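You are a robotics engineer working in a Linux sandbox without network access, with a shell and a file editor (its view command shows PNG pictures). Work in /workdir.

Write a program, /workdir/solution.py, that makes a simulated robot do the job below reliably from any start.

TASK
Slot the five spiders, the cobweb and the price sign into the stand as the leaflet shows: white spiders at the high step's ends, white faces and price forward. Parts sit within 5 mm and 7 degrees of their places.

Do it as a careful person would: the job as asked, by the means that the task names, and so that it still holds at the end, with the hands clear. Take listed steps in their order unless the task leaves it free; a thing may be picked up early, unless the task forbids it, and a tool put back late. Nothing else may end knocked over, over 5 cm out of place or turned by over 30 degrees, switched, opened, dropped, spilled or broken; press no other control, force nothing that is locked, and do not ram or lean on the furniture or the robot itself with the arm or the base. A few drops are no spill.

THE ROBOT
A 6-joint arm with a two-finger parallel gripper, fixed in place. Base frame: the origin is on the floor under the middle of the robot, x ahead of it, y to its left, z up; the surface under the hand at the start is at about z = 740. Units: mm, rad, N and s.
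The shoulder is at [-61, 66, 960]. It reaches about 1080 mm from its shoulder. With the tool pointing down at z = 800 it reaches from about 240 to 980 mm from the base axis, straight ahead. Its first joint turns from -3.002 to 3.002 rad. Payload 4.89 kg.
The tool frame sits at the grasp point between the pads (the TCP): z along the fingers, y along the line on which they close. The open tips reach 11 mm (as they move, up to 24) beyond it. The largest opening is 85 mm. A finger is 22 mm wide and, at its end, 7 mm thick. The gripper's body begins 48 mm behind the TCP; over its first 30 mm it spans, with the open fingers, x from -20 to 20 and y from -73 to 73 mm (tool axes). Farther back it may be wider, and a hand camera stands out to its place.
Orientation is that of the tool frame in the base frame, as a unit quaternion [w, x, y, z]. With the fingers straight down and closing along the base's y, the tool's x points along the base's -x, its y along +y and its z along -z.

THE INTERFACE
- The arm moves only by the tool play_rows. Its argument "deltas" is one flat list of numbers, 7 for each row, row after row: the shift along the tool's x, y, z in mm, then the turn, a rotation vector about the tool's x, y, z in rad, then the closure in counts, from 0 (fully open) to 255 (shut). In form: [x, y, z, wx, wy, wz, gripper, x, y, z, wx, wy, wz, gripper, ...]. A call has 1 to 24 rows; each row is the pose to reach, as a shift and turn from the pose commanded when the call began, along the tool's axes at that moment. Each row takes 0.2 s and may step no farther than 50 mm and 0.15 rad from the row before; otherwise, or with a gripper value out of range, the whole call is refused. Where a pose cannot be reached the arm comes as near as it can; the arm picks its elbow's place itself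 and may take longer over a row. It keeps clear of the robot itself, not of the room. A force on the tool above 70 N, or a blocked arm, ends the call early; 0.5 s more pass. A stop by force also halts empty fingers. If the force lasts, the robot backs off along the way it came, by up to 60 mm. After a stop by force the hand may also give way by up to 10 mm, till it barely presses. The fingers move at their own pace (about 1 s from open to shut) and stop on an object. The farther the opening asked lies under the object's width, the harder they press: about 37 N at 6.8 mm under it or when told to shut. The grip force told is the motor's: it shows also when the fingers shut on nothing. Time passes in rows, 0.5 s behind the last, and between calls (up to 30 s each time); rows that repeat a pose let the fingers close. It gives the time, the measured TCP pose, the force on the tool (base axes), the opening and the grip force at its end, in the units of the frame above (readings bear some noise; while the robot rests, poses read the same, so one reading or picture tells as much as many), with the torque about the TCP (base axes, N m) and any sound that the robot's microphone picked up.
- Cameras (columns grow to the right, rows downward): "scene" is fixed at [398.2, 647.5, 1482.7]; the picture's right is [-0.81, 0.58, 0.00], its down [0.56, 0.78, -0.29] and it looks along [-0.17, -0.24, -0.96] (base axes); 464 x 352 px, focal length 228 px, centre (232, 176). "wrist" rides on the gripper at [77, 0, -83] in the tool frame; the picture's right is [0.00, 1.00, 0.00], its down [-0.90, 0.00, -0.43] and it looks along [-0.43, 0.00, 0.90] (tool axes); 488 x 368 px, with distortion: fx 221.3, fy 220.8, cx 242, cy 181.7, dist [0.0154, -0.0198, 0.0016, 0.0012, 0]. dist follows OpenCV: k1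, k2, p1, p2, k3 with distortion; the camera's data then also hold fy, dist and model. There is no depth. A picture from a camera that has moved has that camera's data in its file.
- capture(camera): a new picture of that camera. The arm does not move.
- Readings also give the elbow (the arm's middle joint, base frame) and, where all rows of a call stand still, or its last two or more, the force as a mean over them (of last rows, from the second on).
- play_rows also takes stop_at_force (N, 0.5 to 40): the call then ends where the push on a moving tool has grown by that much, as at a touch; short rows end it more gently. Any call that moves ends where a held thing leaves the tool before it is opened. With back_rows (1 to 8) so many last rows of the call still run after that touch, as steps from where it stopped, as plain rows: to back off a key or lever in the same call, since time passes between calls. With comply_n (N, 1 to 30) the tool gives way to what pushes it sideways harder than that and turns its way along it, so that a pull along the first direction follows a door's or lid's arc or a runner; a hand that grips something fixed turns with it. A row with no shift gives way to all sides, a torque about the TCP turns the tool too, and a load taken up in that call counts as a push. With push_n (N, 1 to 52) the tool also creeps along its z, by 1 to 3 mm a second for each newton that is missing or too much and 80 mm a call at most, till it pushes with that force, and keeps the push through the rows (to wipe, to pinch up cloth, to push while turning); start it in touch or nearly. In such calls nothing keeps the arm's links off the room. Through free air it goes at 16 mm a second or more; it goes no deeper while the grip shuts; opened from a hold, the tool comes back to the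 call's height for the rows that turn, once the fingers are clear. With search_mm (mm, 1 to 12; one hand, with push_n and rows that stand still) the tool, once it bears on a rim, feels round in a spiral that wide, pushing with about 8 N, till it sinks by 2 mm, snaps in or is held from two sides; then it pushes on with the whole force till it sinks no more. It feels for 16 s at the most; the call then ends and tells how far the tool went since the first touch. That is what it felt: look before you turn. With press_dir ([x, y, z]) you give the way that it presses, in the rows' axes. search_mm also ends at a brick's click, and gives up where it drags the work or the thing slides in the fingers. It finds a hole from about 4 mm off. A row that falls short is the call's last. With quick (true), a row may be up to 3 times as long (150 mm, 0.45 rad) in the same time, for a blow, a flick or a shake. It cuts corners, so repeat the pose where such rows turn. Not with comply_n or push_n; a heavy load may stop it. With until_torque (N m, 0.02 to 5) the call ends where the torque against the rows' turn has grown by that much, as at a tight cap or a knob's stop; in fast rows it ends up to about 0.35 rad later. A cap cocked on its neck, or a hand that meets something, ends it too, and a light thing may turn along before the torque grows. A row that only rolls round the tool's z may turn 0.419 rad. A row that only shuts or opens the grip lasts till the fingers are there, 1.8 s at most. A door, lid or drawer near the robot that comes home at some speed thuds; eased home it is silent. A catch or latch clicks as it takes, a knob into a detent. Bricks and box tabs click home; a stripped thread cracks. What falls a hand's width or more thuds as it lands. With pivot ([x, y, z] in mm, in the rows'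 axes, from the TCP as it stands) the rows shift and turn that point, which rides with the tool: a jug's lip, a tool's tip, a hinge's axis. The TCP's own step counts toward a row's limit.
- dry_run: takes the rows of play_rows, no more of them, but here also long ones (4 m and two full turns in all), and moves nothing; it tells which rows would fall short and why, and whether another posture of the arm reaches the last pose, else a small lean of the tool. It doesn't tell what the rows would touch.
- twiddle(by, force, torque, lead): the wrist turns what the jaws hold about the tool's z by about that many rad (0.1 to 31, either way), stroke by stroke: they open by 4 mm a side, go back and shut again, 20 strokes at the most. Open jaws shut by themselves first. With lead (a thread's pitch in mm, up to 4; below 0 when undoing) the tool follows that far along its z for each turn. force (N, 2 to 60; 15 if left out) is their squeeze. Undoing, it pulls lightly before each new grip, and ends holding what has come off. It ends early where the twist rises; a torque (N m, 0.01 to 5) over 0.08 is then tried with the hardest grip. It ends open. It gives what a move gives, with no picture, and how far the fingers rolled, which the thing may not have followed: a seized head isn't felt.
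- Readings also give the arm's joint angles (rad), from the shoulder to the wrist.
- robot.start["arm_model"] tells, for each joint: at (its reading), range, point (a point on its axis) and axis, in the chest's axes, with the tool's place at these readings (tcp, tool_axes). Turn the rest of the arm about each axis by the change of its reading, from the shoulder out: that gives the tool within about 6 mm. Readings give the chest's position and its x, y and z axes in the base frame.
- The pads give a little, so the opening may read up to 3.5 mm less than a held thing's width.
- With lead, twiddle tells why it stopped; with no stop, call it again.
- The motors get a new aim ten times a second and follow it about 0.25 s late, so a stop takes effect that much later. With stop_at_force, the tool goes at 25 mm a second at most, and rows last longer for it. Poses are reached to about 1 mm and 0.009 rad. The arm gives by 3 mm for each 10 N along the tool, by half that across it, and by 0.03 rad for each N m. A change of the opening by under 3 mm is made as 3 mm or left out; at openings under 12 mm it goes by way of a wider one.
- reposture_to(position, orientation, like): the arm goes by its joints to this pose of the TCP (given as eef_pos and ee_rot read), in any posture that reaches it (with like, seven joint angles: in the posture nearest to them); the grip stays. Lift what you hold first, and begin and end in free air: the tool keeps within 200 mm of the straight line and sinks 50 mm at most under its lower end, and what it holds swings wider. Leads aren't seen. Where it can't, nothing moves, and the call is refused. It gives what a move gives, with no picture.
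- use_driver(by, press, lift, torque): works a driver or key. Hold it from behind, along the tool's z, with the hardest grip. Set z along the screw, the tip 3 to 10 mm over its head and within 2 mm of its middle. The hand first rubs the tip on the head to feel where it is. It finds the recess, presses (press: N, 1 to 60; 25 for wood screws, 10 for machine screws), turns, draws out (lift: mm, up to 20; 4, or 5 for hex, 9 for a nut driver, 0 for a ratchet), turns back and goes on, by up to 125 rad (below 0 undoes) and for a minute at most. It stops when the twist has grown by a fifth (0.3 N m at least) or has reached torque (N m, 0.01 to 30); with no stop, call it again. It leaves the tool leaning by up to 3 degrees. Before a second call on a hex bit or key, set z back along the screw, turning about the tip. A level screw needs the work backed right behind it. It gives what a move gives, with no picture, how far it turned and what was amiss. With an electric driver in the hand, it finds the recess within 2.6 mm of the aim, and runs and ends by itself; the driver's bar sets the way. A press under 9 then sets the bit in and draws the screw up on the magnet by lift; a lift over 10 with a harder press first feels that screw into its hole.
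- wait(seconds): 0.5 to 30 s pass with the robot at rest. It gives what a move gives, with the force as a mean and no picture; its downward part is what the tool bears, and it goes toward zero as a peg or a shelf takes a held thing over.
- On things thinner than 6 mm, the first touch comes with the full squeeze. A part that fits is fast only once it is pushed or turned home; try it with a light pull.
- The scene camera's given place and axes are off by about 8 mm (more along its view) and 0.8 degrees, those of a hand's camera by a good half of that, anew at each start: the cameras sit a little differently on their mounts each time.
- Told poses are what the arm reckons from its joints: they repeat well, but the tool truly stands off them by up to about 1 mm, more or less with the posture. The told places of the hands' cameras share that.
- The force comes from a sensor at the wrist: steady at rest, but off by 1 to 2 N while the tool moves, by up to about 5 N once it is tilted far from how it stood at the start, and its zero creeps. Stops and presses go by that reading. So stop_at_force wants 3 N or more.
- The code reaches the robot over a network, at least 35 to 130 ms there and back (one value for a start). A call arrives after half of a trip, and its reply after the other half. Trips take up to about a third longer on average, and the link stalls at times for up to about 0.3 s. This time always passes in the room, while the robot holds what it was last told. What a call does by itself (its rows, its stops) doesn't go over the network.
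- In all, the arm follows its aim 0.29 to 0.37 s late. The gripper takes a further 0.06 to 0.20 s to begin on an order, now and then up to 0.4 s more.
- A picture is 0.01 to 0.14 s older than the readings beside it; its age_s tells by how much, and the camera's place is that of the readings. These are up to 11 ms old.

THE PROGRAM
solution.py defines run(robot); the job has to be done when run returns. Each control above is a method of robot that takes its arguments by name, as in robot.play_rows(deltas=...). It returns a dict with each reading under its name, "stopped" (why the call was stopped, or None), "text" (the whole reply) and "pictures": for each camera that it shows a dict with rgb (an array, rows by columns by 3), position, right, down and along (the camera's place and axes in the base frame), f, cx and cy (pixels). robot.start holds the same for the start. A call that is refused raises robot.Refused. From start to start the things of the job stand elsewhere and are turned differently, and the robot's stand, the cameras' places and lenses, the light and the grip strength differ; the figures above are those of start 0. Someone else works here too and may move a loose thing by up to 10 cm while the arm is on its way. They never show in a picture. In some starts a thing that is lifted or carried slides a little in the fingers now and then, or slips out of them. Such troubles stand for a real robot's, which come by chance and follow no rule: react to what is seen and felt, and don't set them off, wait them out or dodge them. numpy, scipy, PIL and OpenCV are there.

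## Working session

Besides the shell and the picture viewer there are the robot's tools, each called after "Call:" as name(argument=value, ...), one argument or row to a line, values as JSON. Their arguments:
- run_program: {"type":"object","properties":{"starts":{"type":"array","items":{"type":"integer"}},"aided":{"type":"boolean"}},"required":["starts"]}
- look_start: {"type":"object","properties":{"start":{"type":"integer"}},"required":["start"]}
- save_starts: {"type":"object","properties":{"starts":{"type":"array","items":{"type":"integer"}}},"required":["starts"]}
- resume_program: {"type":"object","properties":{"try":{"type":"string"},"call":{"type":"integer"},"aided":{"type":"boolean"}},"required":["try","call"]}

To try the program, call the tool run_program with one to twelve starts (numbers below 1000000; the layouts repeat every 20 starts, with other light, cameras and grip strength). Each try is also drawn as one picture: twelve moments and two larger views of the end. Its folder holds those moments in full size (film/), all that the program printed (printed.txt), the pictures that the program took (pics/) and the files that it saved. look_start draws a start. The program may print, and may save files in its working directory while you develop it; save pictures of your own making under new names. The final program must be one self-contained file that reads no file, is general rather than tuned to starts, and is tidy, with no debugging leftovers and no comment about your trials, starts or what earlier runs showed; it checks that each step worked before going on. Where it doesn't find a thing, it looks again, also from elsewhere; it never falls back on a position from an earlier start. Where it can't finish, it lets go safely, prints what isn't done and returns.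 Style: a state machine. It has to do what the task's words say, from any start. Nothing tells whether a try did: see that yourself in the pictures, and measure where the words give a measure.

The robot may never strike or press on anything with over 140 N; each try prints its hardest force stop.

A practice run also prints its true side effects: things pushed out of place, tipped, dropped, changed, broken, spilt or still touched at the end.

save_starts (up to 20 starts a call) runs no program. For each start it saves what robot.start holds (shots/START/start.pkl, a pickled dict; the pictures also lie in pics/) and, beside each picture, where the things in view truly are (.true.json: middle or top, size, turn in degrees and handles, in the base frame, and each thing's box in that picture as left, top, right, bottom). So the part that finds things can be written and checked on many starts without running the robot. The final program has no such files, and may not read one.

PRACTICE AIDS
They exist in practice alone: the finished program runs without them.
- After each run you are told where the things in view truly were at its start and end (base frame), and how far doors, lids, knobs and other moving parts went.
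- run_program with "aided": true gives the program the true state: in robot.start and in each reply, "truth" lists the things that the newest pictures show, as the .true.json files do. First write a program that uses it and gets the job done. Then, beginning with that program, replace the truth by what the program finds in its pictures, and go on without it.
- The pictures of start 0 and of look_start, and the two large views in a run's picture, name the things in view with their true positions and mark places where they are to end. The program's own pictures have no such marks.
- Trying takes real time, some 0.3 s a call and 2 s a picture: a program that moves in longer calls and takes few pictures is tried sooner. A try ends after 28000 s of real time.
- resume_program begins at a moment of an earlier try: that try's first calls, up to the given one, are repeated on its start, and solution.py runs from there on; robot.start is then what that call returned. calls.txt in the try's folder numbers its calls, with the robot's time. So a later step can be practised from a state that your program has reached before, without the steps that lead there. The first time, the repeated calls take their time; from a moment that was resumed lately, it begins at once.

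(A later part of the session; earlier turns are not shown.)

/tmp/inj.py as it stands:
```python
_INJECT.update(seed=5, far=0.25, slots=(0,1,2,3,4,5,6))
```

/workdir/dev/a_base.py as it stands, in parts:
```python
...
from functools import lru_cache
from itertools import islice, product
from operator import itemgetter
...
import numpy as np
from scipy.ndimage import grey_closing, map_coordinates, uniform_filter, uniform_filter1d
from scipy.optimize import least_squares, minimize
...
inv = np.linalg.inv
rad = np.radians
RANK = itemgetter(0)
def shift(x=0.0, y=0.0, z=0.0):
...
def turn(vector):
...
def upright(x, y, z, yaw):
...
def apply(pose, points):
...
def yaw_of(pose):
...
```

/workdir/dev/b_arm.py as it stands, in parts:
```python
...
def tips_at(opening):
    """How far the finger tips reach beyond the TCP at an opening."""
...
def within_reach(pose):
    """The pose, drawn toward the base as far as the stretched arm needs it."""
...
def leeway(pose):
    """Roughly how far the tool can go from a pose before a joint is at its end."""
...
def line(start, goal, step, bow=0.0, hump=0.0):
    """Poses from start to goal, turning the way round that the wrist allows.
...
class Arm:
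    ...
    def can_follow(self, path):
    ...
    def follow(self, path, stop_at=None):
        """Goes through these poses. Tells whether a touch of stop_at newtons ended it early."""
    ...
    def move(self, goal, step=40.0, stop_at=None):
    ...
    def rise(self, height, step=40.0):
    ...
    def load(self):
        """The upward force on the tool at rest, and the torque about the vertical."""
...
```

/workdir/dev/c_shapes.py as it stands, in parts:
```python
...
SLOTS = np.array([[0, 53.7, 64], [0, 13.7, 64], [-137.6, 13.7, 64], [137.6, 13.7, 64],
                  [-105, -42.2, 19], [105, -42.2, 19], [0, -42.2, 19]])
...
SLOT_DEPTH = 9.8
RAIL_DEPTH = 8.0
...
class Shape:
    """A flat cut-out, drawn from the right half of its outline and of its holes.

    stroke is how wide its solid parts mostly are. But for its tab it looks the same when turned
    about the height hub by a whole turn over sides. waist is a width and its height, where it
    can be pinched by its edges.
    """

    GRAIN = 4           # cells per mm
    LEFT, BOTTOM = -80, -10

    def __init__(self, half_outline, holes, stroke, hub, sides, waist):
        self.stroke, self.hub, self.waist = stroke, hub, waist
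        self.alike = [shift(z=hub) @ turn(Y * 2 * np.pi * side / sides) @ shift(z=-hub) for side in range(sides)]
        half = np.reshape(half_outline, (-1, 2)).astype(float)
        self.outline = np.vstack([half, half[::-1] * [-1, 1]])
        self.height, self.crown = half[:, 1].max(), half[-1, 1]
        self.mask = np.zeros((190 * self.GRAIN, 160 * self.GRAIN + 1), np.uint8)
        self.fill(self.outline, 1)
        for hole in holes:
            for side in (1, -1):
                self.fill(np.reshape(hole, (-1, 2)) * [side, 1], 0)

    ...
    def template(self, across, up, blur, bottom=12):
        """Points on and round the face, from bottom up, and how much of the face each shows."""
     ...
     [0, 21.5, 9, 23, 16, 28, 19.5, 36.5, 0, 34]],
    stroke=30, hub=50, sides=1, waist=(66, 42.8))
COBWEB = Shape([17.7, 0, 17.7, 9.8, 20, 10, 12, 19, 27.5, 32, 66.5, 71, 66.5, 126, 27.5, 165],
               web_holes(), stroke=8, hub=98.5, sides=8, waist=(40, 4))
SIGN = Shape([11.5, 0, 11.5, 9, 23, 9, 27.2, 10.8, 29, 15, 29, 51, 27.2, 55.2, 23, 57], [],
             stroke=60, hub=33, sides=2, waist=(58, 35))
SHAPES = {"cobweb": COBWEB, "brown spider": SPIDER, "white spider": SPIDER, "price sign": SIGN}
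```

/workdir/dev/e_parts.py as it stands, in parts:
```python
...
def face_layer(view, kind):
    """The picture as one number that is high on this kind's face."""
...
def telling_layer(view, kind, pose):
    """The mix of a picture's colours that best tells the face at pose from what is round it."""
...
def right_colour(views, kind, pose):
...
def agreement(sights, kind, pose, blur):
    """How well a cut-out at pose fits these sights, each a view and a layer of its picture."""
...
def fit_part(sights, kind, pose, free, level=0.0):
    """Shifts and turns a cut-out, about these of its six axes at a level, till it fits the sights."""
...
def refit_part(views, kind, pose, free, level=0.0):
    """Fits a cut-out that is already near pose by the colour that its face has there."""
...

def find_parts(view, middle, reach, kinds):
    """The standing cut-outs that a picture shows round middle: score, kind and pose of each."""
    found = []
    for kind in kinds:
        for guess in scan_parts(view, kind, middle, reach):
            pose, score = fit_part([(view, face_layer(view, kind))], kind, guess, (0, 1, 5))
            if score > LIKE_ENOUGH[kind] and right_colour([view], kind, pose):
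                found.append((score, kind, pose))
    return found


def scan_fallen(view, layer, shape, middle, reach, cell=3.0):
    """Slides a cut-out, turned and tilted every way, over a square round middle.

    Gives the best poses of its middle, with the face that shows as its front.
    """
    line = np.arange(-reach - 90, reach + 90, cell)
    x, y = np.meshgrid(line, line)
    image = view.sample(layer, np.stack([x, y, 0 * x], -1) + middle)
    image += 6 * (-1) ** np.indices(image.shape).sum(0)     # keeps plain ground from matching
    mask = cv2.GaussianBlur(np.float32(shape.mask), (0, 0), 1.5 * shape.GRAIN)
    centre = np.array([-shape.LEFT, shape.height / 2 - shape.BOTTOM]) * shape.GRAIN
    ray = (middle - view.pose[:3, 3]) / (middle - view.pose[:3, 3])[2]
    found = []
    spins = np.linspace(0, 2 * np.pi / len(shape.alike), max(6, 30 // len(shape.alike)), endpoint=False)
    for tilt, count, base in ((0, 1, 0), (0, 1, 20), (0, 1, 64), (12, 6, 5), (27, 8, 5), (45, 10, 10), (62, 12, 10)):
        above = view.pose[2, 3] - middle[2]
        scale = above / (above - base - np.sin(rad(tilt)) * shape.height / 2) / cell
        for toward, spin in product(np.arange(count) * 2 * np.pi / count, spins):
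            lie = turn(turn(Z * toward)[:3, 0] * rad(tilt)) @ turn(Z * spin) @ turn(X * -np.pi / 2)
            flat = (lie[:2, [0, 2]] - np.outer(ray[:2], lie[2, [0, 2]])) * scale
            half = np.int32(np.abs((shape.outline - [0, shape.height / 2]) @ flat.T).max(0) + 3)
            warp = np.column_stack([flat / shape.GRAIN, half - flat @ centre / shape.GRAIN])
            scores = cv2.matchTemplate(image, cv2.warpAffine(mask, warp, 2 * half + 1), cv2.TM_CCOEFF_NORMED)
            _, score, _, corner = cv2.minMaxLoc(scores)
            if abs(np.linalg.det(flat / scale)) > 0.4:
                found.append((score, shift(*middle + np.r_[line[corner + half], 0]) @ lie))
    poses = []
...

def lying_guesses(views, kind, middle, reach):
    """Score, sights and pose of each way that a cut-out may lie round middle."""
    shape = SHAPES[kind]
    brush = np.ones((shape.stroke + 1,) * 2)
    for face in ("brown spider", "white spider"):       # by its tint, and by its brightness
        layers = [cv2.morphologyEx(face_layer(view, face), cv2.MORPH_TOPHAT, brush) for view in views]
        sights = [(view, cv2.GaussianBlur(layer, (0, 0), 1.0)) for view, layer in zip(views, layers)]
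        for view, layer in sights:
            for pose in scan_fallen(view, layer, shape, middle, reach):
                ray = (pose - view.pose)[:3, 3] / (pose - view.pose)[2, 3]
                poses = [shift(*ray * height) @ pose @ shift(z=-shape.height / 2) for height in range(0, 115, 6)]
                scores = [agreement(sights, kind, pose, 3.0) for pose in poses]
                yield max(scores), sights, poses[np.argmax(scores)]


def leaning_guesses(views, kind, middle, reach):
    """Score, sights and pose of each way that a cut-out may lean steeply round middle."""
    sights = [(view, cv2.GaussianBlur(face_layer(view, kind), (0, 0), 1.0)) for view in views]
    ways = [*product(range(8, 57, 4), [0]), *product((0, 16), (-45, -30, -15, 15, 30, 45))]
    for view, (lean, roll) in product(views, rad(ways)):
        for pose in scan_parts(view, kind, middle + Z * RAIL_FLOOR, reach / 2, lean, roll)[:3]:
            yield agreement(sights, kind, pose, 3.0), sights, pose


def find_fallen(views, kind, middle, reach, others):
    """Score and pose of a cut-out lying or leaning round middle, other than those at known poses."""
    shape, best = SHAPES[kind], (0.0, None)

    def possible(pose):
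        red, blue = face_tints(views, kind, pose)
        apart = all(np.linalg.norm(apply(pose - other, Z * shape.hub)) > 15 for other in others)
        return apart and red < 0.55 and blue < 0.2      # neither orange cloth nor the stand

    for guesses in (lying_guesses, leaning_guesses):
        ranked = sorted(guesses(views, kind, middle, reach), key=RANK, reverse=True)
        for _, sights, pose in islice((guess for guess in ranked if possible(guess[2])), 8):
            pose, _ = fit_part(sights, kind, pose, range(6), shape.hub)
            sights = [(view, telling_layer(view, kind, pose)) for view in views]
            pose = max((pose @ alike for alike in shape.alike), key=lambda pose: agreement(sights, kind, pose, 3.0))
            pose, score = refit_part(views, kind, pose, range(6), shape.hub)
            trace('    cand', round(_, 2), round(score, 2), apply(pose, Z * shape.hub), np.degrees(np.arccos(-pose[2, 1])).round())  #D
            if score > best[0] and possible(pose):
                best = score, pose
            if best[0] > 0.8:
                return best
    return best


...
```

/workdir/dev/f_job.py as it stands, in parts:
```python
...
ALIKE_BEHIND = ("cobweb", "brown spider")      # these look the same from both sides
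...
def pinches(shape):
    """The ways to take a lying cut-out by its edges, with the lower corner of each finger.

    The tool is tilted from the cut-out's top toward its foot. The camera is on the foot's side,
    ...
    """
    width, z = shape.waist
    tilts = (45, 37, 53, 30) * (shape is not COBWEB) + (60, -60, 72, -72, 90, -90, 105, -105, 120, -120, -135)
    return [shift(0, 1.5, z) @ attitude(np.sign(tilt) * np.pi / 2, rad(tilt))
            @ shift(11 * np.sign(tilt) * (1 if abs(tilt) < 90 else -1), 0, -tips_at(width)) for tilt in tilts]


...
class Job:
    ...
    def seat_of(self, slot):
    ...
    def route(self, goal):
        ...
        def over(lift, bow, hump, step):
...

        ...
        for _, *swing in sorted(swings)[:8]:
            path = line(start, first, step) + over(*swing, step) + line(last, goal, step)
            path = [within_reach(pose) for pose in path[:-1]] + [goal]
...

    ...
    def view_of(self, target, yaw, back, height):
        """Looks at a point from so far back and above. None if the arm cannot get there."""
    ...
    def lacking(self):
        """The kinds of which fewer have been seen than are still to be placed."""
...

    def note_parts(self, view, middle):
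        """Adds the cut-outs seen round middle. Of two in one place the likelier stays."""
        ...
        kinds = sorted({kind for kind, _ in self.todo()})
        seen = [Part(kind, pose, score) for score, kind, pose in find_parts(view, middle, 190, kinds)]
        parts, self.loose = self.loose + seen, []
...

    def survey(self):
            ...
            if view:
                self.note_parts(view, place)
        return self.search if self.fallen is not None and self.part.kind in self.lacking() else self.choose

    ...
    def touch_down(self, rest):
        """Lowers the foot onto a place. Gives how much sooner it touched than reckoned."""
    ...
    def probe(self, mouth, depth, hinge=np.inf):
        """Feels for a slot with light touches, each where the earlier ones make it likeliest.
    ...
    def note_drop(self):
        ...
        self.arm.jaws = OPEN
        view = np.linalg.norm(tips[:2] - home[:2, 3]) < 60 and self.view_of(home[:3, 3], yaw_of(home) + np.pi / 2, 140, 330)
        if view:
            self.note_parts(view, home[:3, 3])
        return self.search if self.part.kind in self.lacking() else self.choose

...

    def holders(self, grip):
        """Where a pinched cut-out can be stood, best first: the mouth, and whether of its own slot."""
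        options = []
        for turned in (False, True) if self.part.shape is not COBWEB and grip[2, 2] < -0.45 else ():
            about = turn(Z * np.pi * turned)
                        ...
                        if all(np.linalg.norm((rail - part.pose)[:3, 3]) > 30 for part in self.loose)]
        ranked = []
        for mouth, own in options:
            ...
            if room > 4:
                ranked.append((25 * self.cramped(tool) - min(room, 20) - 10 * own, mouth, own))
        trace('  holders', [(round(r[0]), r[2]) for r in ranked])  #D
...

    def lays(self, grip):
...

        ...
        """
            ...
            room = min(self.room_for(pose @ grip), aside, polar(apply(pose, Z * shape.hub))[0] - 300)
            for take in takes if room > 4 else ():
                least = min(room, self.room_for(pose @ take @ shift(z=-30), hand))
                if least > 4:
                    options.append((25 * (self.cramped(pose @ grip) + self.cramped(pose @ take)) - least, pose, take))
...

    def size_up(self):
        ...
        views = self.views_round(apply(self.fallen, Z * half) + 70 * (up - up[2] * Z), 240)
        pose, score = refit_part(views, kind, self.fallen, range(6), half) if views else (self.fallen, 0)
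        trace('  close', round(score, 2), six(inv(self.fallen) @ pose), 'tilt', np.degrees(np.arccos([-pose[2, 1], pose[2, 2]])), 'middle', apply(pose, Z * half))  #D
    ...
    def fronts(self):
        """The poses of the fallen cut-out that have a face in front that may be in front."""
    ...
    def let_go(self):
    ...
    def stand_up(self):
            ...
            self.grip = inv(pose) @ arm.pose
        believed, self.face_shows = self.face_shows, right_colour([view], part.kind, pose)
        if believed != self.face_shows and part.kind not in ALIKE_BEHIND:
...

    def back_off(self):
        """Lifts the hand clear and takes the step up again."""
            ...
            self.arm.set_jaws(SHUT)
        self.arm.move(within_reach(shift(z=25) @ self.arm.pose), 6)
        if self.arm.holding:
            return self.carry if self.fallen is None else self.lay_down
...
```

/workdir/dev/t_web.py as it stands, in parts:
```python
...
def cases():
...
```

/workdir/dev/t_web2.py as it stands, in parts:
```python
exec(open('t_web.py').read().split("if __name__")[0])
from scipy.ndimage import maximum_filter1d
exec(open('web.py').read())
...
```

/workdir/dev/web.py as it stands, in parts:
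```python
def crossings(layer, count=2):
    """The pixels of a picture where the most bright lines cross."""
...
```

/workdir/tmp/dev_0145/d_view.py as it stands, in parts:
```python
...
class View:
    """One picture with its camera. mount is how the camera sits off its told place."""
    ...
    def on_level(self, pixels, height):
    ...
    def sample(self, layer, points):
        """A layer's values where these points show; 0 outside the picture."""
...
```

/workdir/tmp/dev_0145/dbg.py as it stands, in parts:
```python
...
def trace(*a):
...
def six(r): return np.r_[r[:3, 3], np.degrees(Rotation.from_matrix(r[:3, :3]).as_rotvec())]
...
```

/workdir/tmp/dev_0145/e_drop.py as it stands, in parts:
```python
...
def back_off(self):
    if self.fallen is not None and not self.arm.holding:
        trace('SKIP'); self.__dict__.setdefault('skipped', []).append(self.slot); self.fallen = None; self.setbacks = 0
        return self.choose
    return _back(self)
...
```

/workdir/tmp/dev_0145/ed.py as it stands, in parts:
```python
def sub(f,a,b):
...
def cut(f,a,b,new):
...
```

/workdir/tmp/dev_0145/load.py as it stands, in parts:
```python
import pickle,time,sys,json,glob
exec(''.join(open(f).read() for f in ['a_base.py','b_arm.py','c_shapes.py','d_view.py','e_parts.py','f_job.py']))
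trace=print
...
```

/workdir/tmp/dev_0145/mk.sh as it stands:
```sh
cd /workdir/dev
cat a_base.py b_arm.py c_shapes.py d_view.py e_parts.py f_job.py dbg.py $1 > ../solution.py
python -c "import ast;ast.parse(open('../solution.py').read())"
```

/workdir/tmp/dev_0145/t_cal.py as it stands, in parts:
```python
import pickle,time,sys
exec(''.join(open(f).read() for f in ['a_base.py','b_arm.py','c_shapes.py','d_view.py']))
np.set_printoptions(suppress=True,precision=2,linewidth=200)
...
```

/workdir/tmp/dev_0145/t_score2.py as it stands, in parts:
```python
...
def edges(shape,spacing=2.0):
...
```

```bash
cd /workdir/dev; cat > /tmp/e4.py <<'E'
from ed import *
P='e_parts.py'; S='c_shapes.py'
sub('a_base.py',"from scipy.ndimage import grey_closing, map_coordinates, uniform_filter, uniform_filter1d","from scipy.ndimage import grey_closing, map_coordinates, maximum_filter1d, uniform_filter, uniform_filter1d")
cut(P,"def lying_guesses(","def leaning_guesses(",'''def strokes(views, shape):
    """Sights that show only what is no wider than a cut-out's strokes: by tint, then by brightness."""
    brush = np.ones((shape.stroke + 1,) * 2)
    for face in ("brown spider", "white spider"):
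        layers = [cv2.morphologyEx(face_layer(view, face), cv2.MORPH_TOPHAT, brush) for view in views]
        yield [(view, cv2.GaussianBlur(layer, (0, 0), 1.0)) for view, layer in zip(views, layers)]


def lying_guesses(views, kind, middle, reach):
    """Score, sights and pose of each way that a cut-out may lie round middle."""
    shape = SHAPES[kind]
    for sights in strokes(views, shape):
        for view, layer in sights:
            for pose in scan_fallen(view, layer, shape, middle, reach):
                ray = (pose - view.pose)[:3, 3] / (pose - view.pose)[2, 3]
                poses = [shift(*ray * height) @ pose @ shift(z=-shape.height / 2) for height in range(0, 115, 6)]
                scores = [agreement(sights, kind, pose, 3.0) for pose in poses]
                yield max(scores), sights, poses[np.argmax(scores)]


''')
cut(P,"def find_fallen(","    def possible(pose):",'''def crossings(layer):
    """The two pixels of a picture where the most bright lines cross."""
    arms = []
    for angle in rad(np.arange(0, 360, 5)):
        brush = np.zeros((41, 41), np.float32)
        u, v = np.int32(np.round(20 + np.outer([np.cos(angle), np.sin(angle)], np.arange(4, 20, 0.5))))
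        np.add.at(brush, (v, u), 1 / len(u))
        arms.append(cv2.filter2D(layer, -1, brush))
    lines = np.minimum(arms[:36], arms[36:])
    ridges = lines - (np.roll(lines, 3, 0) + np.roll(lines, -3, 0)) / 2
    ridges *= lines == maximum_filter1d(lines, 5, axis=0, mode="wrap")
    score = np.sort(ridges, axis=0)[-4:-1].sum(0)
    v, u = np.nonzero(score == cv2.dilate(score, np.ones((25, 25))))
    return np.column_stack([u, v])[np.argsort(-score[v, u])[:2]]


def web_guesses(views, table):
    """Score, sights and pose of each way that the cobweb may lie or lean, wherever its hub shows."""
    points, cover = COBWEB.template(5, 5, 2.5)
    inner = np.linalg.norm(points - Z * COBWEB.hub, axis=1) < 56
    points, cover = points[inner] - Z * COBWEB.hub, cover[inner] - cover[inner].mean()
    lies = [lying(toward, tilt, spin) for tilt, spin in rad([*product(range(0, 91, 10), np.arange(0, 45, 7.5))])
            for toward in np.linspace(0, 2 * np.pi, int(36 * np.sin(tilt)) + 1, endpoint=False)]
    turned = np.array([apply(lie, points) for lie in lies])
    for view, layer in chain(*strokes(views, COBWEB)):
        for pixel in crossings(layer):
            hubs = np.vstack([view.on_level(pixel, table + height) for height in range(2, 120, 14)])
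            values = np.array([view.sample(layer, turned + hub) for hub in hubs])
            scores = values @ cover / np.linalg.norm(cover) / np.sqrt(len(cover) * (values.var(-1) + 9))
            hub, lie = np.unravel_index(scores.argmax(), scores.shape)
            yield scores.max(), [(view, layer)], shift(*hubs[hub]) @ lies[lie] @ shift(z=-COBWEB.hub)


def refit_fallen(views, kind, pose):
    """Fits a fallen cut-out that is already near pose, whichever way its tab points."""
    sights = [(view, telling_layer(view, kind, pose)) for view in views]
    pose = max((pose @ alike for alike in SHAPES[kind].alike), key=lambda pose: agreement(sights, kind, pose, 3.0))
    return refit_part(views, kind, pose, range(6), SHAPES[kind].hub)


def find_fallen(views, kind, middle, reach, others):
    """Score and pose of a cut-out lying or leaning round middle, other than those at known poses."""
    shape, best = SHAPES[kind], (0.0, None)

''')
cut(P,"    for guesses in (lying_guesses, leaning_guesses):","            trace('    cand'",'''    scans = [scan(views, kind, middle, reach) for scan in (lying_guesses, leaning_guesses)]
    for guesses in [web_guesses(views, middle[2])] if shape is COBWEB else scans:
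        ranked = sorted(guesses, key=RANK, reverse=True)
        for _, sights, pose in islice((guess for guess in ranked if possible(guess[2])), 8):
            pose, _ = fit_part(sights, kind, pose, range(6), shape.hub)
            pose, score = refit_fallen([view for view, _ in sights], kind, pose)
''')
sub(P,"def scan_fallen(",'''def lying(toward, tilt, spin):
    """A cut-out laid on its back, spun round, and tilted about a level axis."""
    return turn(turn(Z * toward)[:3, 0] * tilt) @ turn(Z * spin) @ turn(X * -np.pi / 2)


def scan_fallen(''')
sub(P,"lie = turn(turn(Z * toward)[:3, 0] * rad(tilt)) @ turn(Z * spin) @ turn(X * -np.pi / 2)","lie = lying(toward, rad(tilt), spin)")
sub(P,"spins = np.linspace(0, 2 * np.pi / len(shape.alike), max(6, 30 // len(shape.alike)), endpoint=False)","spins = rad(np.arange(0, 360 / len(shape.alike), 12))")
sub('a_base.py',"import islice, product","import chain, islice, product")
# pinch tilts
sub(S,"can be pinched by its edges.\n","can be pinched by its edges, with the tool at any of the tilts (in degrees).\n")
sub(S,"hub, sides, waist):\n        self.stroke, self.hub, self.waist = stroke, hub, waist","hub, sides, waist, tilts):\n        self.stroke, self.hub, self.waist, self.tilts = stroke, hub, waist, tilts")
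sub(S,"waist=(66, 42.8))","waist=(66, 42.8), tilts=(45, 37, 53, 30, 60, -60, 120, -120, -135))")
sub(S,"sides=8, waist=(40, 4))","sides=8, waist=(40, 4),\n               tilts=(60, -60, 72, -72, 90, -90, 105, -105, 120, -120, -135))")
sub(S,"sides=2, waist=(58, 35))","sides=2, waist=(58, 35),\n             tilts=(45, 37, 53, 30, 60, -60, 72, -72, 90, -90, 120, -120, -135))")
cut(J,"    tilts = (45, 37, 53, 30) *","    return [shift(0, 1.5, z)","")
sub(J,"-tips_at(width)) for tilt in tilts]","-tips_at(width))\n            for tilt in shape.tilts]")
# size_up
sub(J,"refit_part(views, kind, self.fallen, range(6), half) if views","refit_fallen(views, kind, self.fallen) if views")
# note_parts
sub(J,"def note_parts(self, view, middle):","def note_parts(self, view, middle, reach):")
sub(J,"find_parts(view, middle, 190, kinds)","find_parts(view, middle, reach, kinds)")
sub(J,"self.note_parts(view, place)","self.note_parts(view, place, 190)")
cut(J,"        view = np.linalg.norm(tips[:2] - home[:2, 3]) < 60","        return self.search if self.part.kind in self.lacking() else self.choose",'''        if np.linalg.norm(tips[:2] - home[:2, 3]) < 60:
            view = self.view_of(home[:3, 3], yaw_of(home) + np.pi / 2, 140, 330)
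            if view:
                self.note_parts(view, home[:3, 3], 15)
''')
# holders
cut(J,"        options = []\n        for turned in (False, True) if self.part.shape","        ranked = []",'''        if self.part.shape is COBWEB or grip[2, 2] > -0.45:
            return iter(())
        options = [(rail @ upright(0, 0, RAIL_DEPTH, yaw), False) for rail, yaw in product(self.rails, (0, np.pi))
                   if all(np.linalg.norm((rail - part.pose)[:3, 3]) > 30 for part in self.loose)]
        if self.faces_front() or leeway(self.seat_of(self.slot) @ turn(Z * np.pi) @ self.last_grip) > 2:
            options.append((self.stand @ shift(*SLOTS[self.slot]), True))
''')
sub(J,"- min(room, 20) - 10 * own,","- min(room, 20) - 20 * own,")
sub(J,'''    def holders(self, grip):''','''    def faces_front(self):
        """Whether the face that shows of the fallen cut-out may be in front."""
        return self.face_shows or self.part.kind in ALIKE_BEHIND

    def holders(self, grip):''')
sub(J,"for take in takes if room > 4 else ():","for take in takes if room > 1 else ():")
sub(J,"if least > 4:","if least > 1:")
cut(J,"        believed, self.face_shows = self.face_shows,","    def back_off(self):",'''        self.face_shows = right_colour([view], part.kind, pose)
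        beside = mouth @ shift(0, -12, 0 if own else -RAIL_DEPTH)
        arm.move(beside @ shift(z=8) @ self.grip, 6)
        early = self.touch_down(beside)
        trace('  touched', early)  #D
        arm.rise(3 + mouth[2, 3] - beside[2, 3], 4)
        corner = shift(part.shape.outline[0, 0])
        askew = corner @ turn(Y * (0 if own else 0.12)) @ inv(corner)      # rails take a corner more easily
        if not self.probe(mouth @ askew, SLOT_DEPTH if own else RAIL_DEPTH, hinge):
            arm.rise(15, 6)
            return self.stand_up
        arm.move(arm.pose @ inv(askew @ self.grip) @ self.grip, 2, stop_at=8)
        trace('  stood', six(inv(mouth) @ arm.pose @ inv(self.grip)), arm.force)  #D
        self.let_go()
        self.fallen = mouth @ shift(z=-(SLOT_DEPTH if own else RAIL_DEPTH))
        for step, way in ((4, [0, -15, 6]), (12, [0, -15, 60])):
            arm.move(shift(*mouth[:3, :3] @ way) @ arm.pose, step)
        if not own:
            part.pose = self.fronts()[0]
            self.loose.append(part)
            return self.choose
        if not self.faces_front():      # it is taken out again, and turned round
            return self.size_up
        self.placed[self.slot], self.fallen = part.kind, None
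        return self.check

''')
sub(J,"        self.arm.move(within_reach(shift(z=25) @ self.arm.pose), 6)\n        if self.arm.holding:","""        path = line(self.arm.pose, within_reach(shift(z=25) @ self.arm.pose), 6)
        if self.arm.can_follow(path):
            self.arm.follow(path)
        if self.arm.holding:""")
sub(J,"over(*swing, step) + line(last, goal, step)","over(*swing, step) + line(last, goal, step if self.fallen is None else 12)")
E
PYTHONPATH=. python /tmp/e4.py; grep -n "def fronts" -A5 f_job.py; grep -n "def pinches" -A14 f_job.py
```

```text
650:    def fronts(self):
651-        """The poses of the fallen cut-out that have a face in front that may be in front."""
652-        return [self.fallen @ turn(Z * np.pi * back) for back in (False, True)
653-                if back != self.face_shows or self.part.kind in ALIKE_BEHIND]
654-
655-    def take_by_faces(self):
39:def pinches(shape):
40-    """The ways to take a lying cut-out by its edges, with the lower corner of each finger.
41-
42-    The tool is tilted from the cut-out's top toward its foot. The camera is on the foot's side,
43-    or below zero on the top's.
44-    """
45-    width, z = shape.waist
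46-    return [shift(0, 1.5, z) @ attitude(np.sign(tilt) * np.pi / 2, rad(tilt))
47-            @ shift(11 * np.sign(tilt) * (1 if abs(tilt) < 90 else -1), 0, -tips_at(width))
48-            for tilt in shape.tilts]
49-
50-
51-class Part:
52-    def __init__(self, kind, pose, score=1.0):
53-        self.kind, self.pose, self.score = kind, pose, score
```

```bash
cd /workdir/dev; python - <<'E'
s=open('e_drop.py').read()
s=s.replace("""trace('SKIP'); self.__dict__.setdefault('skipped', []).append(self.slot); self.fallen = None; self.setbacks = 0
        return self.choose""","""trace('SKIP'); return None""")
open('e_drop.py','w').write(s)
E
sed -i 's/^from scipy.ndimage import maximum_filter1d$//; s/^exec(open(.web.py.).read())$//' t_web2.py
python - <<'E'
exec(open('t_web.py').read().split("if __name__")[0])
C=[c for c in cases() if c[0][0][8:-4] in ('028_start5/v010','039_start82/v014','040_start100/v013','040_start101/v013','040_start104/v013','037_start42/v014')]
for vs,t,tilt,old in C:
    D=[pickle.load(open(f,'rb')) for f in vs]; V=[View(d['pic'],d['mount']) for d in D]; t0=time.time()
    s,p=find_fallen(V,'cobweb',Z*740.5,160,[])
    print(vs[0],round(s,2),np.linalg.norm(apply(p,Z*83)-t).round(1),np.degrees(np.arccos([-p[2,1],p[2,2]])).round(),tilt,round(time.time()-t0))
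E
echo "_INJECT.update(seed=6, far=0.3, slots=(0,2,3,6))" > /tmp/inj.py; sh mk.sh "e_drop.py /tmp/inj.py"
```

```text
../runs/028_start5/v010.pkl 0.85 0.5 [57. 33.] 124 18
../runs/037_start42/v014.pkl 0.88 2.4 [ 49. 139.] 49 13
../runs/039_start82/v014.pkl 0.91 1.0 [61. 29.] 119 19
../runs/040_start100/v013.pkl 0.74 5.6 [ 36. 122.] 37 25
../runs/040_start101/v013.pkl 0.7 10.0 [12. 83.] 167 26
../runs/040_start104/v013.pkl 0.88 0.4 [ 57. 142.] 123 18
```

Call:
run_program(
  starts=[120,121,122,124,127,129,130,136],
  aided=true,
)

```text
start 120: the program ran to its end; ended at 449 s after 226 calls; force stops 0; side effects: none; picture: runs/041_start120/film.png
truly, at the start (base frame, mm): stepped display stand middle [332.0, 474.0, 772.0], turned 124.0 degrees; brown display spider middle [17.0, 661.0, 803.0], turned -40.0 degrees; brown display spider middle [517.0, 192.0, 803.0], turned -54.0 degrees; brown display spider middle [614.0, 262.0, 803.0], turned -54.0 degrees; white display spider middle [56.0, 707.0, 803.0], turned -40.0 degrees; white display spider middle [565.0, 227.0, 803.0], turned -54.0 degrees; cobweb cutout middle [93.0, 751.0, 836.0], turned -40.0 degrees; price sign middle [468.0, 157.0, 782.0], turned -54.0 degrees; spider and price board middle [541.0, 209.0, 751.0], turned -54.0 degrees; orange t-shirt middle [749.0, 380.0, 772.0], its own corners (two of the hem, then the upper outer ends) [[696.0, 321.0, 741.0], [741.0, 378.0, 741.0], [853.0, 345.0, 741.0], [656.0, 396.0, 741.0]], the middle of its top edge [824.0, 423.0, 745.0], 21% lying open
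truly, at the end (base frame, mm): stepped display stand middle [332.0, 474.0, 772.0], turned 124.0 degrees; brown display spider middle [321.0, 467.0, 844.0], turned 124.0 degrees; brown display spider middle [517.0, 192.0, 803.0], turned -54.0 degrees; brown display spider middle [615.0, 263.0, 803.0], turned -54.0 degrees; white display spider middle [55.0, 706.0, 803.0], turned -40.0 degrees; white display spider middle [571.0, 232.0, 763.0], turned -51.0 degrees; cobweb cutout middle [285.0, 443.0, 877.0], turned -56.0 degrees; price sign middle [468.0, 157.0, 782.0], turned -54.0 degrees; spider and price board middle [541.0, 209.0, 751.0], turned -54.0 degrees; orange t-shirt middle [749.0, 380.0, 772.0], its own corners (two of the hem, then the upper outer ends) [[696.0, 321.0, 741.0], [741.0, 378.0, 741.0], [853.0, 345.0, 741.0], [656.0, 396.0, 741.0]], the middle of its top edge [824.0, 423.0, 745.0], 21% lying open; folded orange t-shirt middle [717.0, 32.0, 771.0], turned -44.0 degrees; folded orange t-shirt middle [722.0, 42.0, 750.0], turned -46.0 degrees
carry: injected
carry: injected
pinch: the hand cannot get at the fallen white spider
Not done: no white spider is in slot 3.
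Not done: no white spider is in slot 4.
Not done: no brown spider is in slot 5.
Not done: no brown spider is in slot 6.
Not done: no price sign is in slot 7.

start 121: the program ran to its end; ended at 1099 s after 522 calls; force stops 0; side effects: none; picture: runs/041_start121/film.png
truly, at the start (base frame, mm): stepped display stand middle [389.0, 326.0, 772.0], turned 128.0 degrees; brown display spider middle [120.0, 530.0, 803.0], turned -44.0 degrees; brown display spider middle [599.0, 53.0, 803.0], turned -60.0 degrees; brown display spider middle [702.0, 114.0, 803.0], turned -60.0 degrees; white display spider middle [161.0, 573.0, 803.0], turned -44.0 degrees; white display spider middle [651.0, 84.0, 803.0], turned -60.0 degrees; cobweb cutout middle [202.0, 614.0, 836.0], turned -44.0 degrees; price sign middle [547.0, 23.0, 782.0], turned -60.0 degrees; spider and cobweb board middle [141.0, 551.0, 751.0], turned -44.0 degrees; dust cap middle [53.0, 704.0, 760.0], turned -45.0 degrees
truly, at the end (base frame, mm): stepped display stand middle [389.0, 326.0, 772.0], turned 128.0 degrees; brown display spider middle [120.0, 531.0, 803.0], turned -44.0 degrees; brown display spider middle [599.0, 53.0, 803.0], turned -60.0 degrees; brown display spider middle [702.0, 114.0, 803.0], turned -60.0 degrees; white display spider middle [162.0, 572.0, 803.0], turned -44.0 degrees; white display spider middle [651.0, 84.0, 803.0], turned -60.0 degrees; cobweb cutout middle [219.0, 867.0, 784.0], turned -175.0 degrees; price sign middle [547.0, 23.0, 782.0], turned -60.0 degrees; air nozzle middle [145.0, 795.0, 775.0], turned -45.0 degrees; head leaflet middle [140.0, 1088.0, 873.0], turned -44.0 degrees; focus lens middle [99.0, 749.0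, 763.0], turned -45.0 degrees; lens parts board middle [74.0, 774.0, 751.0], turned -45.0 degrees; spider and cobweb board middle [141.0, 552.0, 751.0], turned -44.0 degrees
carry: injected
search: too many tries to find what was dropped
Not done: no cobweb is in slot 1.
Not done: no brown spider is in slot 2.
Not done: no white spider is in slot 3.
Not done: no white spider is in slot 4.
Not done: no brown spider is in slot 5.
Not done: no brown spider is in slot 6.
Not done: no price sign is in slot 7.

start 122: the program ran to its end; ended at 218 s after 100 calls; force stops 0; side effects: none; picture: runs/041_start122/film.png
truly, at the start (base frame, mm): stepped display stand middle [395.0, 618.0, 772.0], turned -34.0 degrees; brown display spider middle [116.0, 786.0, 803.0], turned -42.0 degrees; brown display spider middle [605.0, 314.0, 803.0], turned -45.0 degrees; brown display spider middle [690.0, 399.0, 803.0], turned -45.0 degrees; white display spider middle [156.0, 831.0, 803.0], turned -42.0 degrees; white display spider middle [647.0, 357.0, 803.0], turned -45.0 degrees; cobweb cutout middle [194.0, 874.0, 836.0], turned -42.0 degrees; price sign middle [563.0, 272.0, 782.0], turned -45.0 degrees
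truly, at the end (base frame, mm): stepped display stand middle [395.0, 618.0, 772.0], turned -34.0 degrees; brown display spider middle [116.0, 786.0, 803.0], turned -42.0 degrees; brown display spider middle [605.0, 314.0, 803.0], turned -45.0 degrees; brown display spider middle [690.0, 399.0, 803.0], turned -45.0 degrees; white display spider middle [156.0, 831.0, 803.0], turned -42.0 degrees; white display spider middle [647.0, 357.0, 803.0], turned -45.0 degrees; cobweb cutout middle [301.0, 832.0, 775.0], turned 56.0 degrees; price sign middle [563.0, 272.0, 782.0], turned -45.0 degrees; spider and cobweb board middle [136.0, 809.0, 751.0], turned -42.0 degrees; spider leaflet middle [578.0, 843.0, 873.0], turned -31.0 degrees; dust cap middle [53.0, 986.0, 760.0], turned -45.0 degrees; focus lens middle [99.0, 1032.0, 763.0], turned -45.0 degrees; air nozzle middle [145.0, 1078.0, 775.0], turned -45.0 degrees; lens parts board middle [74.0, 1057.0, 751.0], turned -45.0 degrees; spacer ring middle [4.0, 1036.0, 764.0], turned -45.0 degrees; seal ring middle [50.0, 1082.0, 763.0], turned -45.0 degrees
carry: injected
search: too many tries to find what was dropped
Not done: no cobweb is in slot 1.
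Not done: no brown spider is in slot 2.
Not done: no white spider is in slot 3.
Not done: no white spider is in slot 4.
Not done: no brown spider is in slot 5.
Not done: no brown spider is in slot 6.
Not done: no price sign is in slot 7.

start 124: the program ran to its end; ended at 204 s after 94 calls; force stops 0; side effects: none; picture: runs/041_start124/film.png
truly, at the start (base frame, mm): stepped display stand middle [395.0, 449.0, 772.0], turned -43.0 degrees; brown display spider middle [54.0, 630.0, 803.0], turned -46.0 degrees; brown display spider middle [532.0, 124.0, 803.0], turned -60.0 degrees; brown display spider middle [635.0, 185.0, 803.0], turned -60.0 degrees; white display spider middle [97.0, 671.0, 803.0], turned -46.0 degrees; white display spider middle [583.0, 154.0, 803.0], turned -60.0 degrees; cobweb cutout middle [139.0, 711.0, 836.0], turned -46.0 degrees; price sign middle [480.0, 93.0, 782.0], turned -60.0 degrees
truly, at the end (base frame, mm): stepped display stand middle [395.0, 449.0, 772.0], turned -43.0 degrees; brown display spider middle [53.0, 628.0, 803.0], turned -46.0 degrees; brown display spider middle [532.0, 124.0, 803.0], turned -60.0 degrees; white display spider middle [96.0, 670.0, 803.0], turned -46.0 degrees; white display spider middle [583.0, 154.0, 803.0], turned -60.0 degrees; cobweb cutout middle [-19.0, 730.0, 756.0], turned -90.0 degrees; price sign middle [480.0, 93.0, 782.0], turned -60.0 degrees; dust cap middle [18.0, 810.0, 760.0], turned -45.0 degrees; spacer ring middle [-32.0, 859.0, 764.0], turned -45.0 degrees; focus lens middle [64.0, 856.0, 763.0], turned -45.0 degrees; spider and cobweb board middle [75.0, 650.0, 751.0], turned -46.0 degrees; lens parts board middle [39.0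, 880.0, 751.0], turned -45.0 degrees; seal ring middle [14.0, 905.0, 763.0], turned -45.0 degrees; air nozzle middle [110.0, 902.0, 775.0], turned -45.0 degrees; lens tube middle [60.0, 951.0, 775.0], turned -45.0 degrees
carry: injected
pinch: the hand cannot get at the fallen cobweb
Not done: no cobweb is in slot 1.
Not done: no brown spider is in slot 2.
Not done: no white spider is in slot 3.
Not done: no white spider is in slot 4.
Not done: no brown spider is in slot 5.
Not done: no brown spider is in slot 6.
Not done: no price sign is in slot 7.

start 127: the program ran to its end; ended at 1274 s after 673 calls; force stops 0; side effects: none; picture: runs/041_start127/film.png
truly, at the start (base frame, mm): stepped display stand middle [410.0, 505.0, 772.0], turned 102.0 degrees; brown display spider middle [158.0, 706.0, 803.0], turned -40.0 degrees; brown display spider middle [621.0, 185.0, 803.0], turned -47.0 degrees; brown display spider middle [708.0, 267.0, 803.0], turned -47.0 degrees; white display spider middle [196.0, 752.0, 803.0], turned -40.0 degrees; white display spider middle [665.0, 226.0, 803.0], turned -47.0 degrees; cobweb cutout middle [233.0, 797.0, 836.0], turned -40.0 degrees; price sign middle [578.0, 144.0, 782.0], turned -47.0 degrees
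truly, at the end (base frame, mm): stepped display stand middle [410.0, 505.0, 772.0], turned 102.0 degrees; brown display spider middle [396.0, 502.0, 844.0], turned 102.0 degrees; brown display spider middle [429.0, 616.0, 799.0], turned 102.0 degrees; brown display spider middle [474.0, 411.0, 799.0], turned 102.0 degrees; white display spider middle [368.0, 637.0, 844.0], turned 102.0 degrees; white display spider middle [426.0, 368.0, 844.0], turned 102.0 degrees; cobweb cutout middle [357.0, 493.0, 877.0], turned -78.0 degrees; price sign middle [451.0, 514.0, 778.0], turned -77.0 degrees; spider leaflet middle [650.0, 752.0, 873.0], turned -52.0 degrees; orange t-shirt middle [855.0, 415.0, 772.0], its own corners (two of the hem, then the upper outer ends) [[802.0, 356.0, 741.0], [847.0, 413.0, 741.0], [959.0, 381.0, 741.0], [762.0, 431.0, 741.0]], the middle of its top edge [930.0, 459.0, 745.0], 21% lying open; spider and price board middle [642.0, 205.0, 751.0], turned -47.0 degrees
carry: injected
carry: injected
carry: injected
carry: injected
pinch: the price sign is stuck askew in the stand
Not done: no price sign is in slot 7.

start 129: the program ran to its end; ended at 1820 s after 1124 calls; force stops 0; side effects: none; picture: runs/041_start129/film.png
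truly, at the start (base frame, mm): stepped display stand middle [290.0, 418.0, 772.0], turned -6.0 degrees; brown display spider middle [6.0, 629.0, 803.0], turned -50.0 degrees; brown display spider middle [490.0, 163.0, 803.0], turned -47.0 degrees; brown display spider middle [577.0, 246.0, 803.0], turned -47.0 degrees; white display spider middle [52.0, 668.0, 803.0], turned -50.0 degrees; white display spider middle [533.0, 204.0, 803.0], turned -47.0 degrees; cobweb cutout middle [97.0, 705.0, 836.0], turned -50.0 degrees; price sign middle [446.0, 122.0, 782.0], turned -47.0 degrees; spider and cobweb board middle [29.0, 649.0, 751.0], turned -50.0 degrees; dust cap middle [-18.0, 845.0, 760.0], turned -45.0 degrees; spacer ring middle [-67.0, 894.0, 764.0], turned -45.0 degrees; focus lens middle [28.0, 891.0, 763.0], turned -45.0 degrees; lens parts board middle [4.0, 916.0, 751.0], turned -45.0 degrees; seal ring middle [-21.0, 940.0, 763.0], turned -45.0 degrees
truly, at the end (base frame, mm): stepped display stand middle [290.0, 418.0, 772.0], turned -6.0 degrees; brown display spider middle [390.0, 365.0, 799.0], turned -6.0 degrees; brown display spider middle [181.0, 388.0, 799.0], turned -6.0 degrees; brown display spider middle [291.0, 432.0, 844.0], turned -6.0 degrees; white display spider middle [429.0, 417.0, 844.0], turned -6.0 degrees; white display spider middle [155.0, 448.0, 844.0], turned -6.0 degrees; cobweb cutout middle [296.0, 472.0, 877.0], turned -6.0 degrees; price sign middle [285.0, 377.0, 778.0], turned -6.0 degrees; spider and price board middle [513.0, 185.0, 751.0], turned -47.0 degrees
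carry: injected
carry: injected
lay_down: it slipped out of the fingers
carry: injected
carry: injected
stand_up: it slipped out of the fingers
stand_up: it slipped out of the fingers
stand_up: it slipped out of the fingers
stand_up: it slipped out of the fingers
All seven cut-outs are in their slots.

start 130: the program ran to its end; ended at 1232 s after 700 calls; force stops 0; side effects: none; picture: runs/041_start130/film.png
truly, at the start (base frame, mm): stepped display stand middle [476.0, 168.0, 772.0], turned -147.0 degrees; brown display spider middle [396.0, 519.0, 803.0], turned -94.0 degrees; brown display spider middle [456.0, -189.0, 803.0], turned -71.0 degrees; brown display spider middle [569.0, -150.0, 803.0], turned -71.0 degrees; white display spider middle [455.0, 515.0, 803.0], turned -94.0 degrees; white display spider middle [512.0, -169.0, 803.0], turned -71.0 degrees; cobweb cutout middle [513.0, 511.0, 836.0], turned -94.0 degrees; price sign middle [399.0, -208.0, 782.0], turned -71.0 degrees; spider and cobweb board middle [425.0, 517.0, 751.0], turned -94.0 degrees
truly, at the end (base frame, mm): stepped display stand middle [476.0, 168.0, 772.0], turned -147.0 degrees; brown display spider middle [483.0, 156.0, 844.0], turned -147.0 degrees; brown display spider middle [365.0, 146.0, 799.0], turned -147.0 degrees; brown display spider middle [541.0, 260.0, 799.0], turned -147.0 degrees; white display spider middle [599.0, 232.0, 844.0], turned -147.0 degrees; white display spider middle [368.0, 80.0, 844.0], turned -147.0 degrees; cobweb cutout middle [505.0, 123.0, 877.0], turned 33.0 degrees; price sign middle [297.0, 25.0, 769.0], turned -152.0 degrees; spider and price board middle [483.0, -179.0, 751.0], turned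 -72.0 degrees
carry: injected
carry: injected
carry: injected
carry: injected
pinch: the hand cannot get at the fallen price sign
Not done: no price sign is in slot 7.

start 136: the program ran to its end; ended at 222 s after 98 calls; force stops 0; side effects: none; picture: runs/041_start136/film.png
truly, at the start (base frame, mm): stepped display stand middle [313.0, 383.0, 772.0], turned -36.0 degrees; brown display spider middle [52.0, 608.0, 803.0], turned -48.0 degrees; brown display spider middle [513.0, 141.0, 803.0], turned -48.0 degrees; brown display spider middle [602.0, 220.0, 803.0], turned -48.0 degrees; white display spider middle [97.0, 648.0, 803.0], turned -48.0 degrees; white display spider middle [557.0, 180.0, 803.0], turned -48.0 degrees; cobweb cutout middle [140.0, 687.0, 836.0], turned -48.0 degrees; price sign middle [468.0, 101.0, 782.0], turned -48.0 degrees; spider leaflet middle [486.0, 591.0, 873.0], turned -53.0 degrees; spider and price board middle [535.0, 160.0, 751.0], turned -48.0 degrees
truly, at the end (base frame, mm): stepped display stand middle [313.0, 383.0, 772.0], turned -36.0 degrees; brown display spider middle [52.0, 608.0, 803.0], turned -48.0 degrees; brown display spider middle [513.0, 141.0, 803.0], turned -48.0 degrees; brown display spider middle [602.0, 220.0, 803.0], turned -48.0 degrees; white display spider middle [96.0, 648.0, 803.0], turned -48.0 degrees; white display spider middle [557.0, 180.0, 803.0], turned -48.0 degrees; cobweb cutout middle [252.0, 606.0, 750.0], turned 50.0 degrees; spider leaflet middle [486.0, 591.0, 873.0], turned -53.0 degrees; spider and cobweb board middle [75.0, 628.0, 751.0], turned -48.0 degrees; focus lens middle [28.0, 820.0, 763.0], turned -45.0 degrees; dust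 cap middle [-18.0, 774.0, 760.0], turned -45.0 degrees; air nozzle middle [74.0, 866.0, 775.0], turned -45.0 degrees; lens parts board middle [4.0, 845.0, 751.0], turned -45.0 degrees
carry: injected
search: too many tries to find what was dropped
Not done: no cobweb is in slot 1.
Not done: no brown spider is in slot 2.
Not done: no white spider is in slot 3.
Not done: no white spider is in slot 4.
Not done: no brown spider is in slot 5.
Not done: no brown spider is in slot 6.
Not done: no price sign is in slot 7.
```

```bash
cd /workdir/runs; for s in 122 136; do sed -n '/DROP/,$p' 041_start$s/log.txt | cut -c1-200 | head -24; echo; done; sed -n '/DROP/,$p' 041_start121/log.txt | grep -v "cand\|\[v" | cut -c1-200 | head -24
```

```text
DROP cobweb carry 135.9 moved [ 3.95  1.26 55.69]
> note_drop 0 t 135.9 call 64
  [v013]
  parts [('whi', array([155., 831.]), -41, 0.9), ('whi', array([647., 356.]), -45, 0.88), ('pri', array([563., 272.]), -46, 0.9), ('bro', array([116., 787.]), -42, 0.89), ('bro', array([689., 399.]), 
> search 0 t 143.0 call 68
  [v014]
  no route [array([161.94, 910.05, 980.  ]), array([138.71, 933.18, 961.74])]
  no route []
    cand 0.39 0.87 [314.44 823.   774.08] 30.0
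  FELL 0.87 (array([301.2 , 831.98, 774.02]), array([29.92, 89.81])) [([301.0, 832.0, 775.0], 56.0, 150)] from [195.88 876.27 839.31]
> size_up 0 t 147.3 call 72
  no route []
  no route []
  no route []
  close 0 [-0.  0. -0.  0. -0. -0.] tilt [29.92 89.81] middle [301.2  831.98 774.02]
> search 0 t 147.3 call 72
  [v015]
  no route []
  no route []
    cand 0.44 0.89 [314.19 823.02 774.2 ] 30.0
  FELL 0.89 (array([300.96, 832.  , 774.16]), array([29.9 , 89.85])) [([301.0, 832.0, 775.0], 56.0, 150)] from [314.44 823.   774.08]
> size_up 0 t 158.2 call 76
  no route []
  no route []

DROP cobweb carry 97.5 moved [ 1.62  1.   55.86]
> note_drop 0 t 97.5 call 52
  [v010]
  parts [('whi', array([ 98., 649.]), -48, 0.92), ('whi', array([558., 181.]), -48, 0.84), ('pri', array([469., 102.]), -48, 0.91), ('bro', array([ 53., 609.]), -48, 0.75), ('bro', array([513., 141.])
> search 0 t 104.9 call 56
  [v011]
  [v012]
  [v013]
    cand 0.59 0.92 [264.91 596.53 747.26] 6.0
  FELL 0.92 (array([252.74, 606.8 , 748.8 ]), array([ 5.53, 95.53])) [([252.0, 606.0, 750.0], 50.0, 174)] from [141.53 690.89 838.78]
> size_up 0 t 129.5 call 69
  no route []
  no route []
  no route []
  close 0 [ 0.  0.  0.  0. -0. -0.] tilt [ 5.53 95.53] middle [252.74 606.8  748.8 ]
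> search 0 t 129.5 call 69
  [v014]
  no route []
  no route []
    cand 0.46 0.86 [264.68 596.73 746.9 ] 5.0
  FELL 0.86 (array([252.53, 607.04, 748.38]), array([ 5.3 , 95.29])) [([252.0, 606.0, 750.0], 50.0, 174)] from [264.91 596.53 747.26]
> size_up 0 t 158.8 call 74
  no route []
  no route []

DROP cobweb carry 123.7 moved [ 29.61 -51.02 166.76]
> note_drop 0 t 123.7 call 60
> search 0 t 123.7 call 60
  FELL 0.62 (array([228.43, 835.62, 772.  ]), array([37.01, 64.3 ])) [([221.0, 860.0, 788.0], 180.0, 37)] from [234.73 562.59 839.03]
> size_up 0 t 147.0 call 73
  close 0.88 [   0.45   -2.25  195.01   -1.07 -179.85    0.58] tilt [ 37.22 115.44] middle [221.48 860.63 787.32]
> take_by_faces 0 t 200.3 call 86
> pinch 0 t 200.3 call 86
  rooms [ 35.  30.  33.  54.  25.  65.  14.  56. -11. -11. -85.]
  lays []
  lays []
  lays []
  lays []
  lays []
  lays []
  lays [23, 23]
  dry  row 18 (row 18: the arm would meet the robot's body; short by 11.0 mm and 0.052 rad; another posture o [196. 301. 764.]
  dry  row 18 (row 18: the arm would meet the robot's body; short by 14.0 mm and 0.07 rad; another posture of [196. 301. 764.]
  dry  row 18 (row 18: the arm would meet the robot's body; short by 13.0 mm and 0.105 rad; another posture o [196. 301. 764.]
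  down True [-0.58 -2.94  0.14  0.03  0.34  0.22] [90. 60.  0.] [ 2.2 -1.4  2. ]
  pinched 0.0 28.1 [ 3.1 -0.7  1.5]
> search 0 t 245.1 call 118
  FELL 0.89 (array([220.7 , 863.37, 785.43]), array([ 35.57, 114.24])) [([220.0, 862.0, 787.0], -178.0, 36)] from [224.68 846.54 780.45]
> size_up 0 t 274.7 call 132
```

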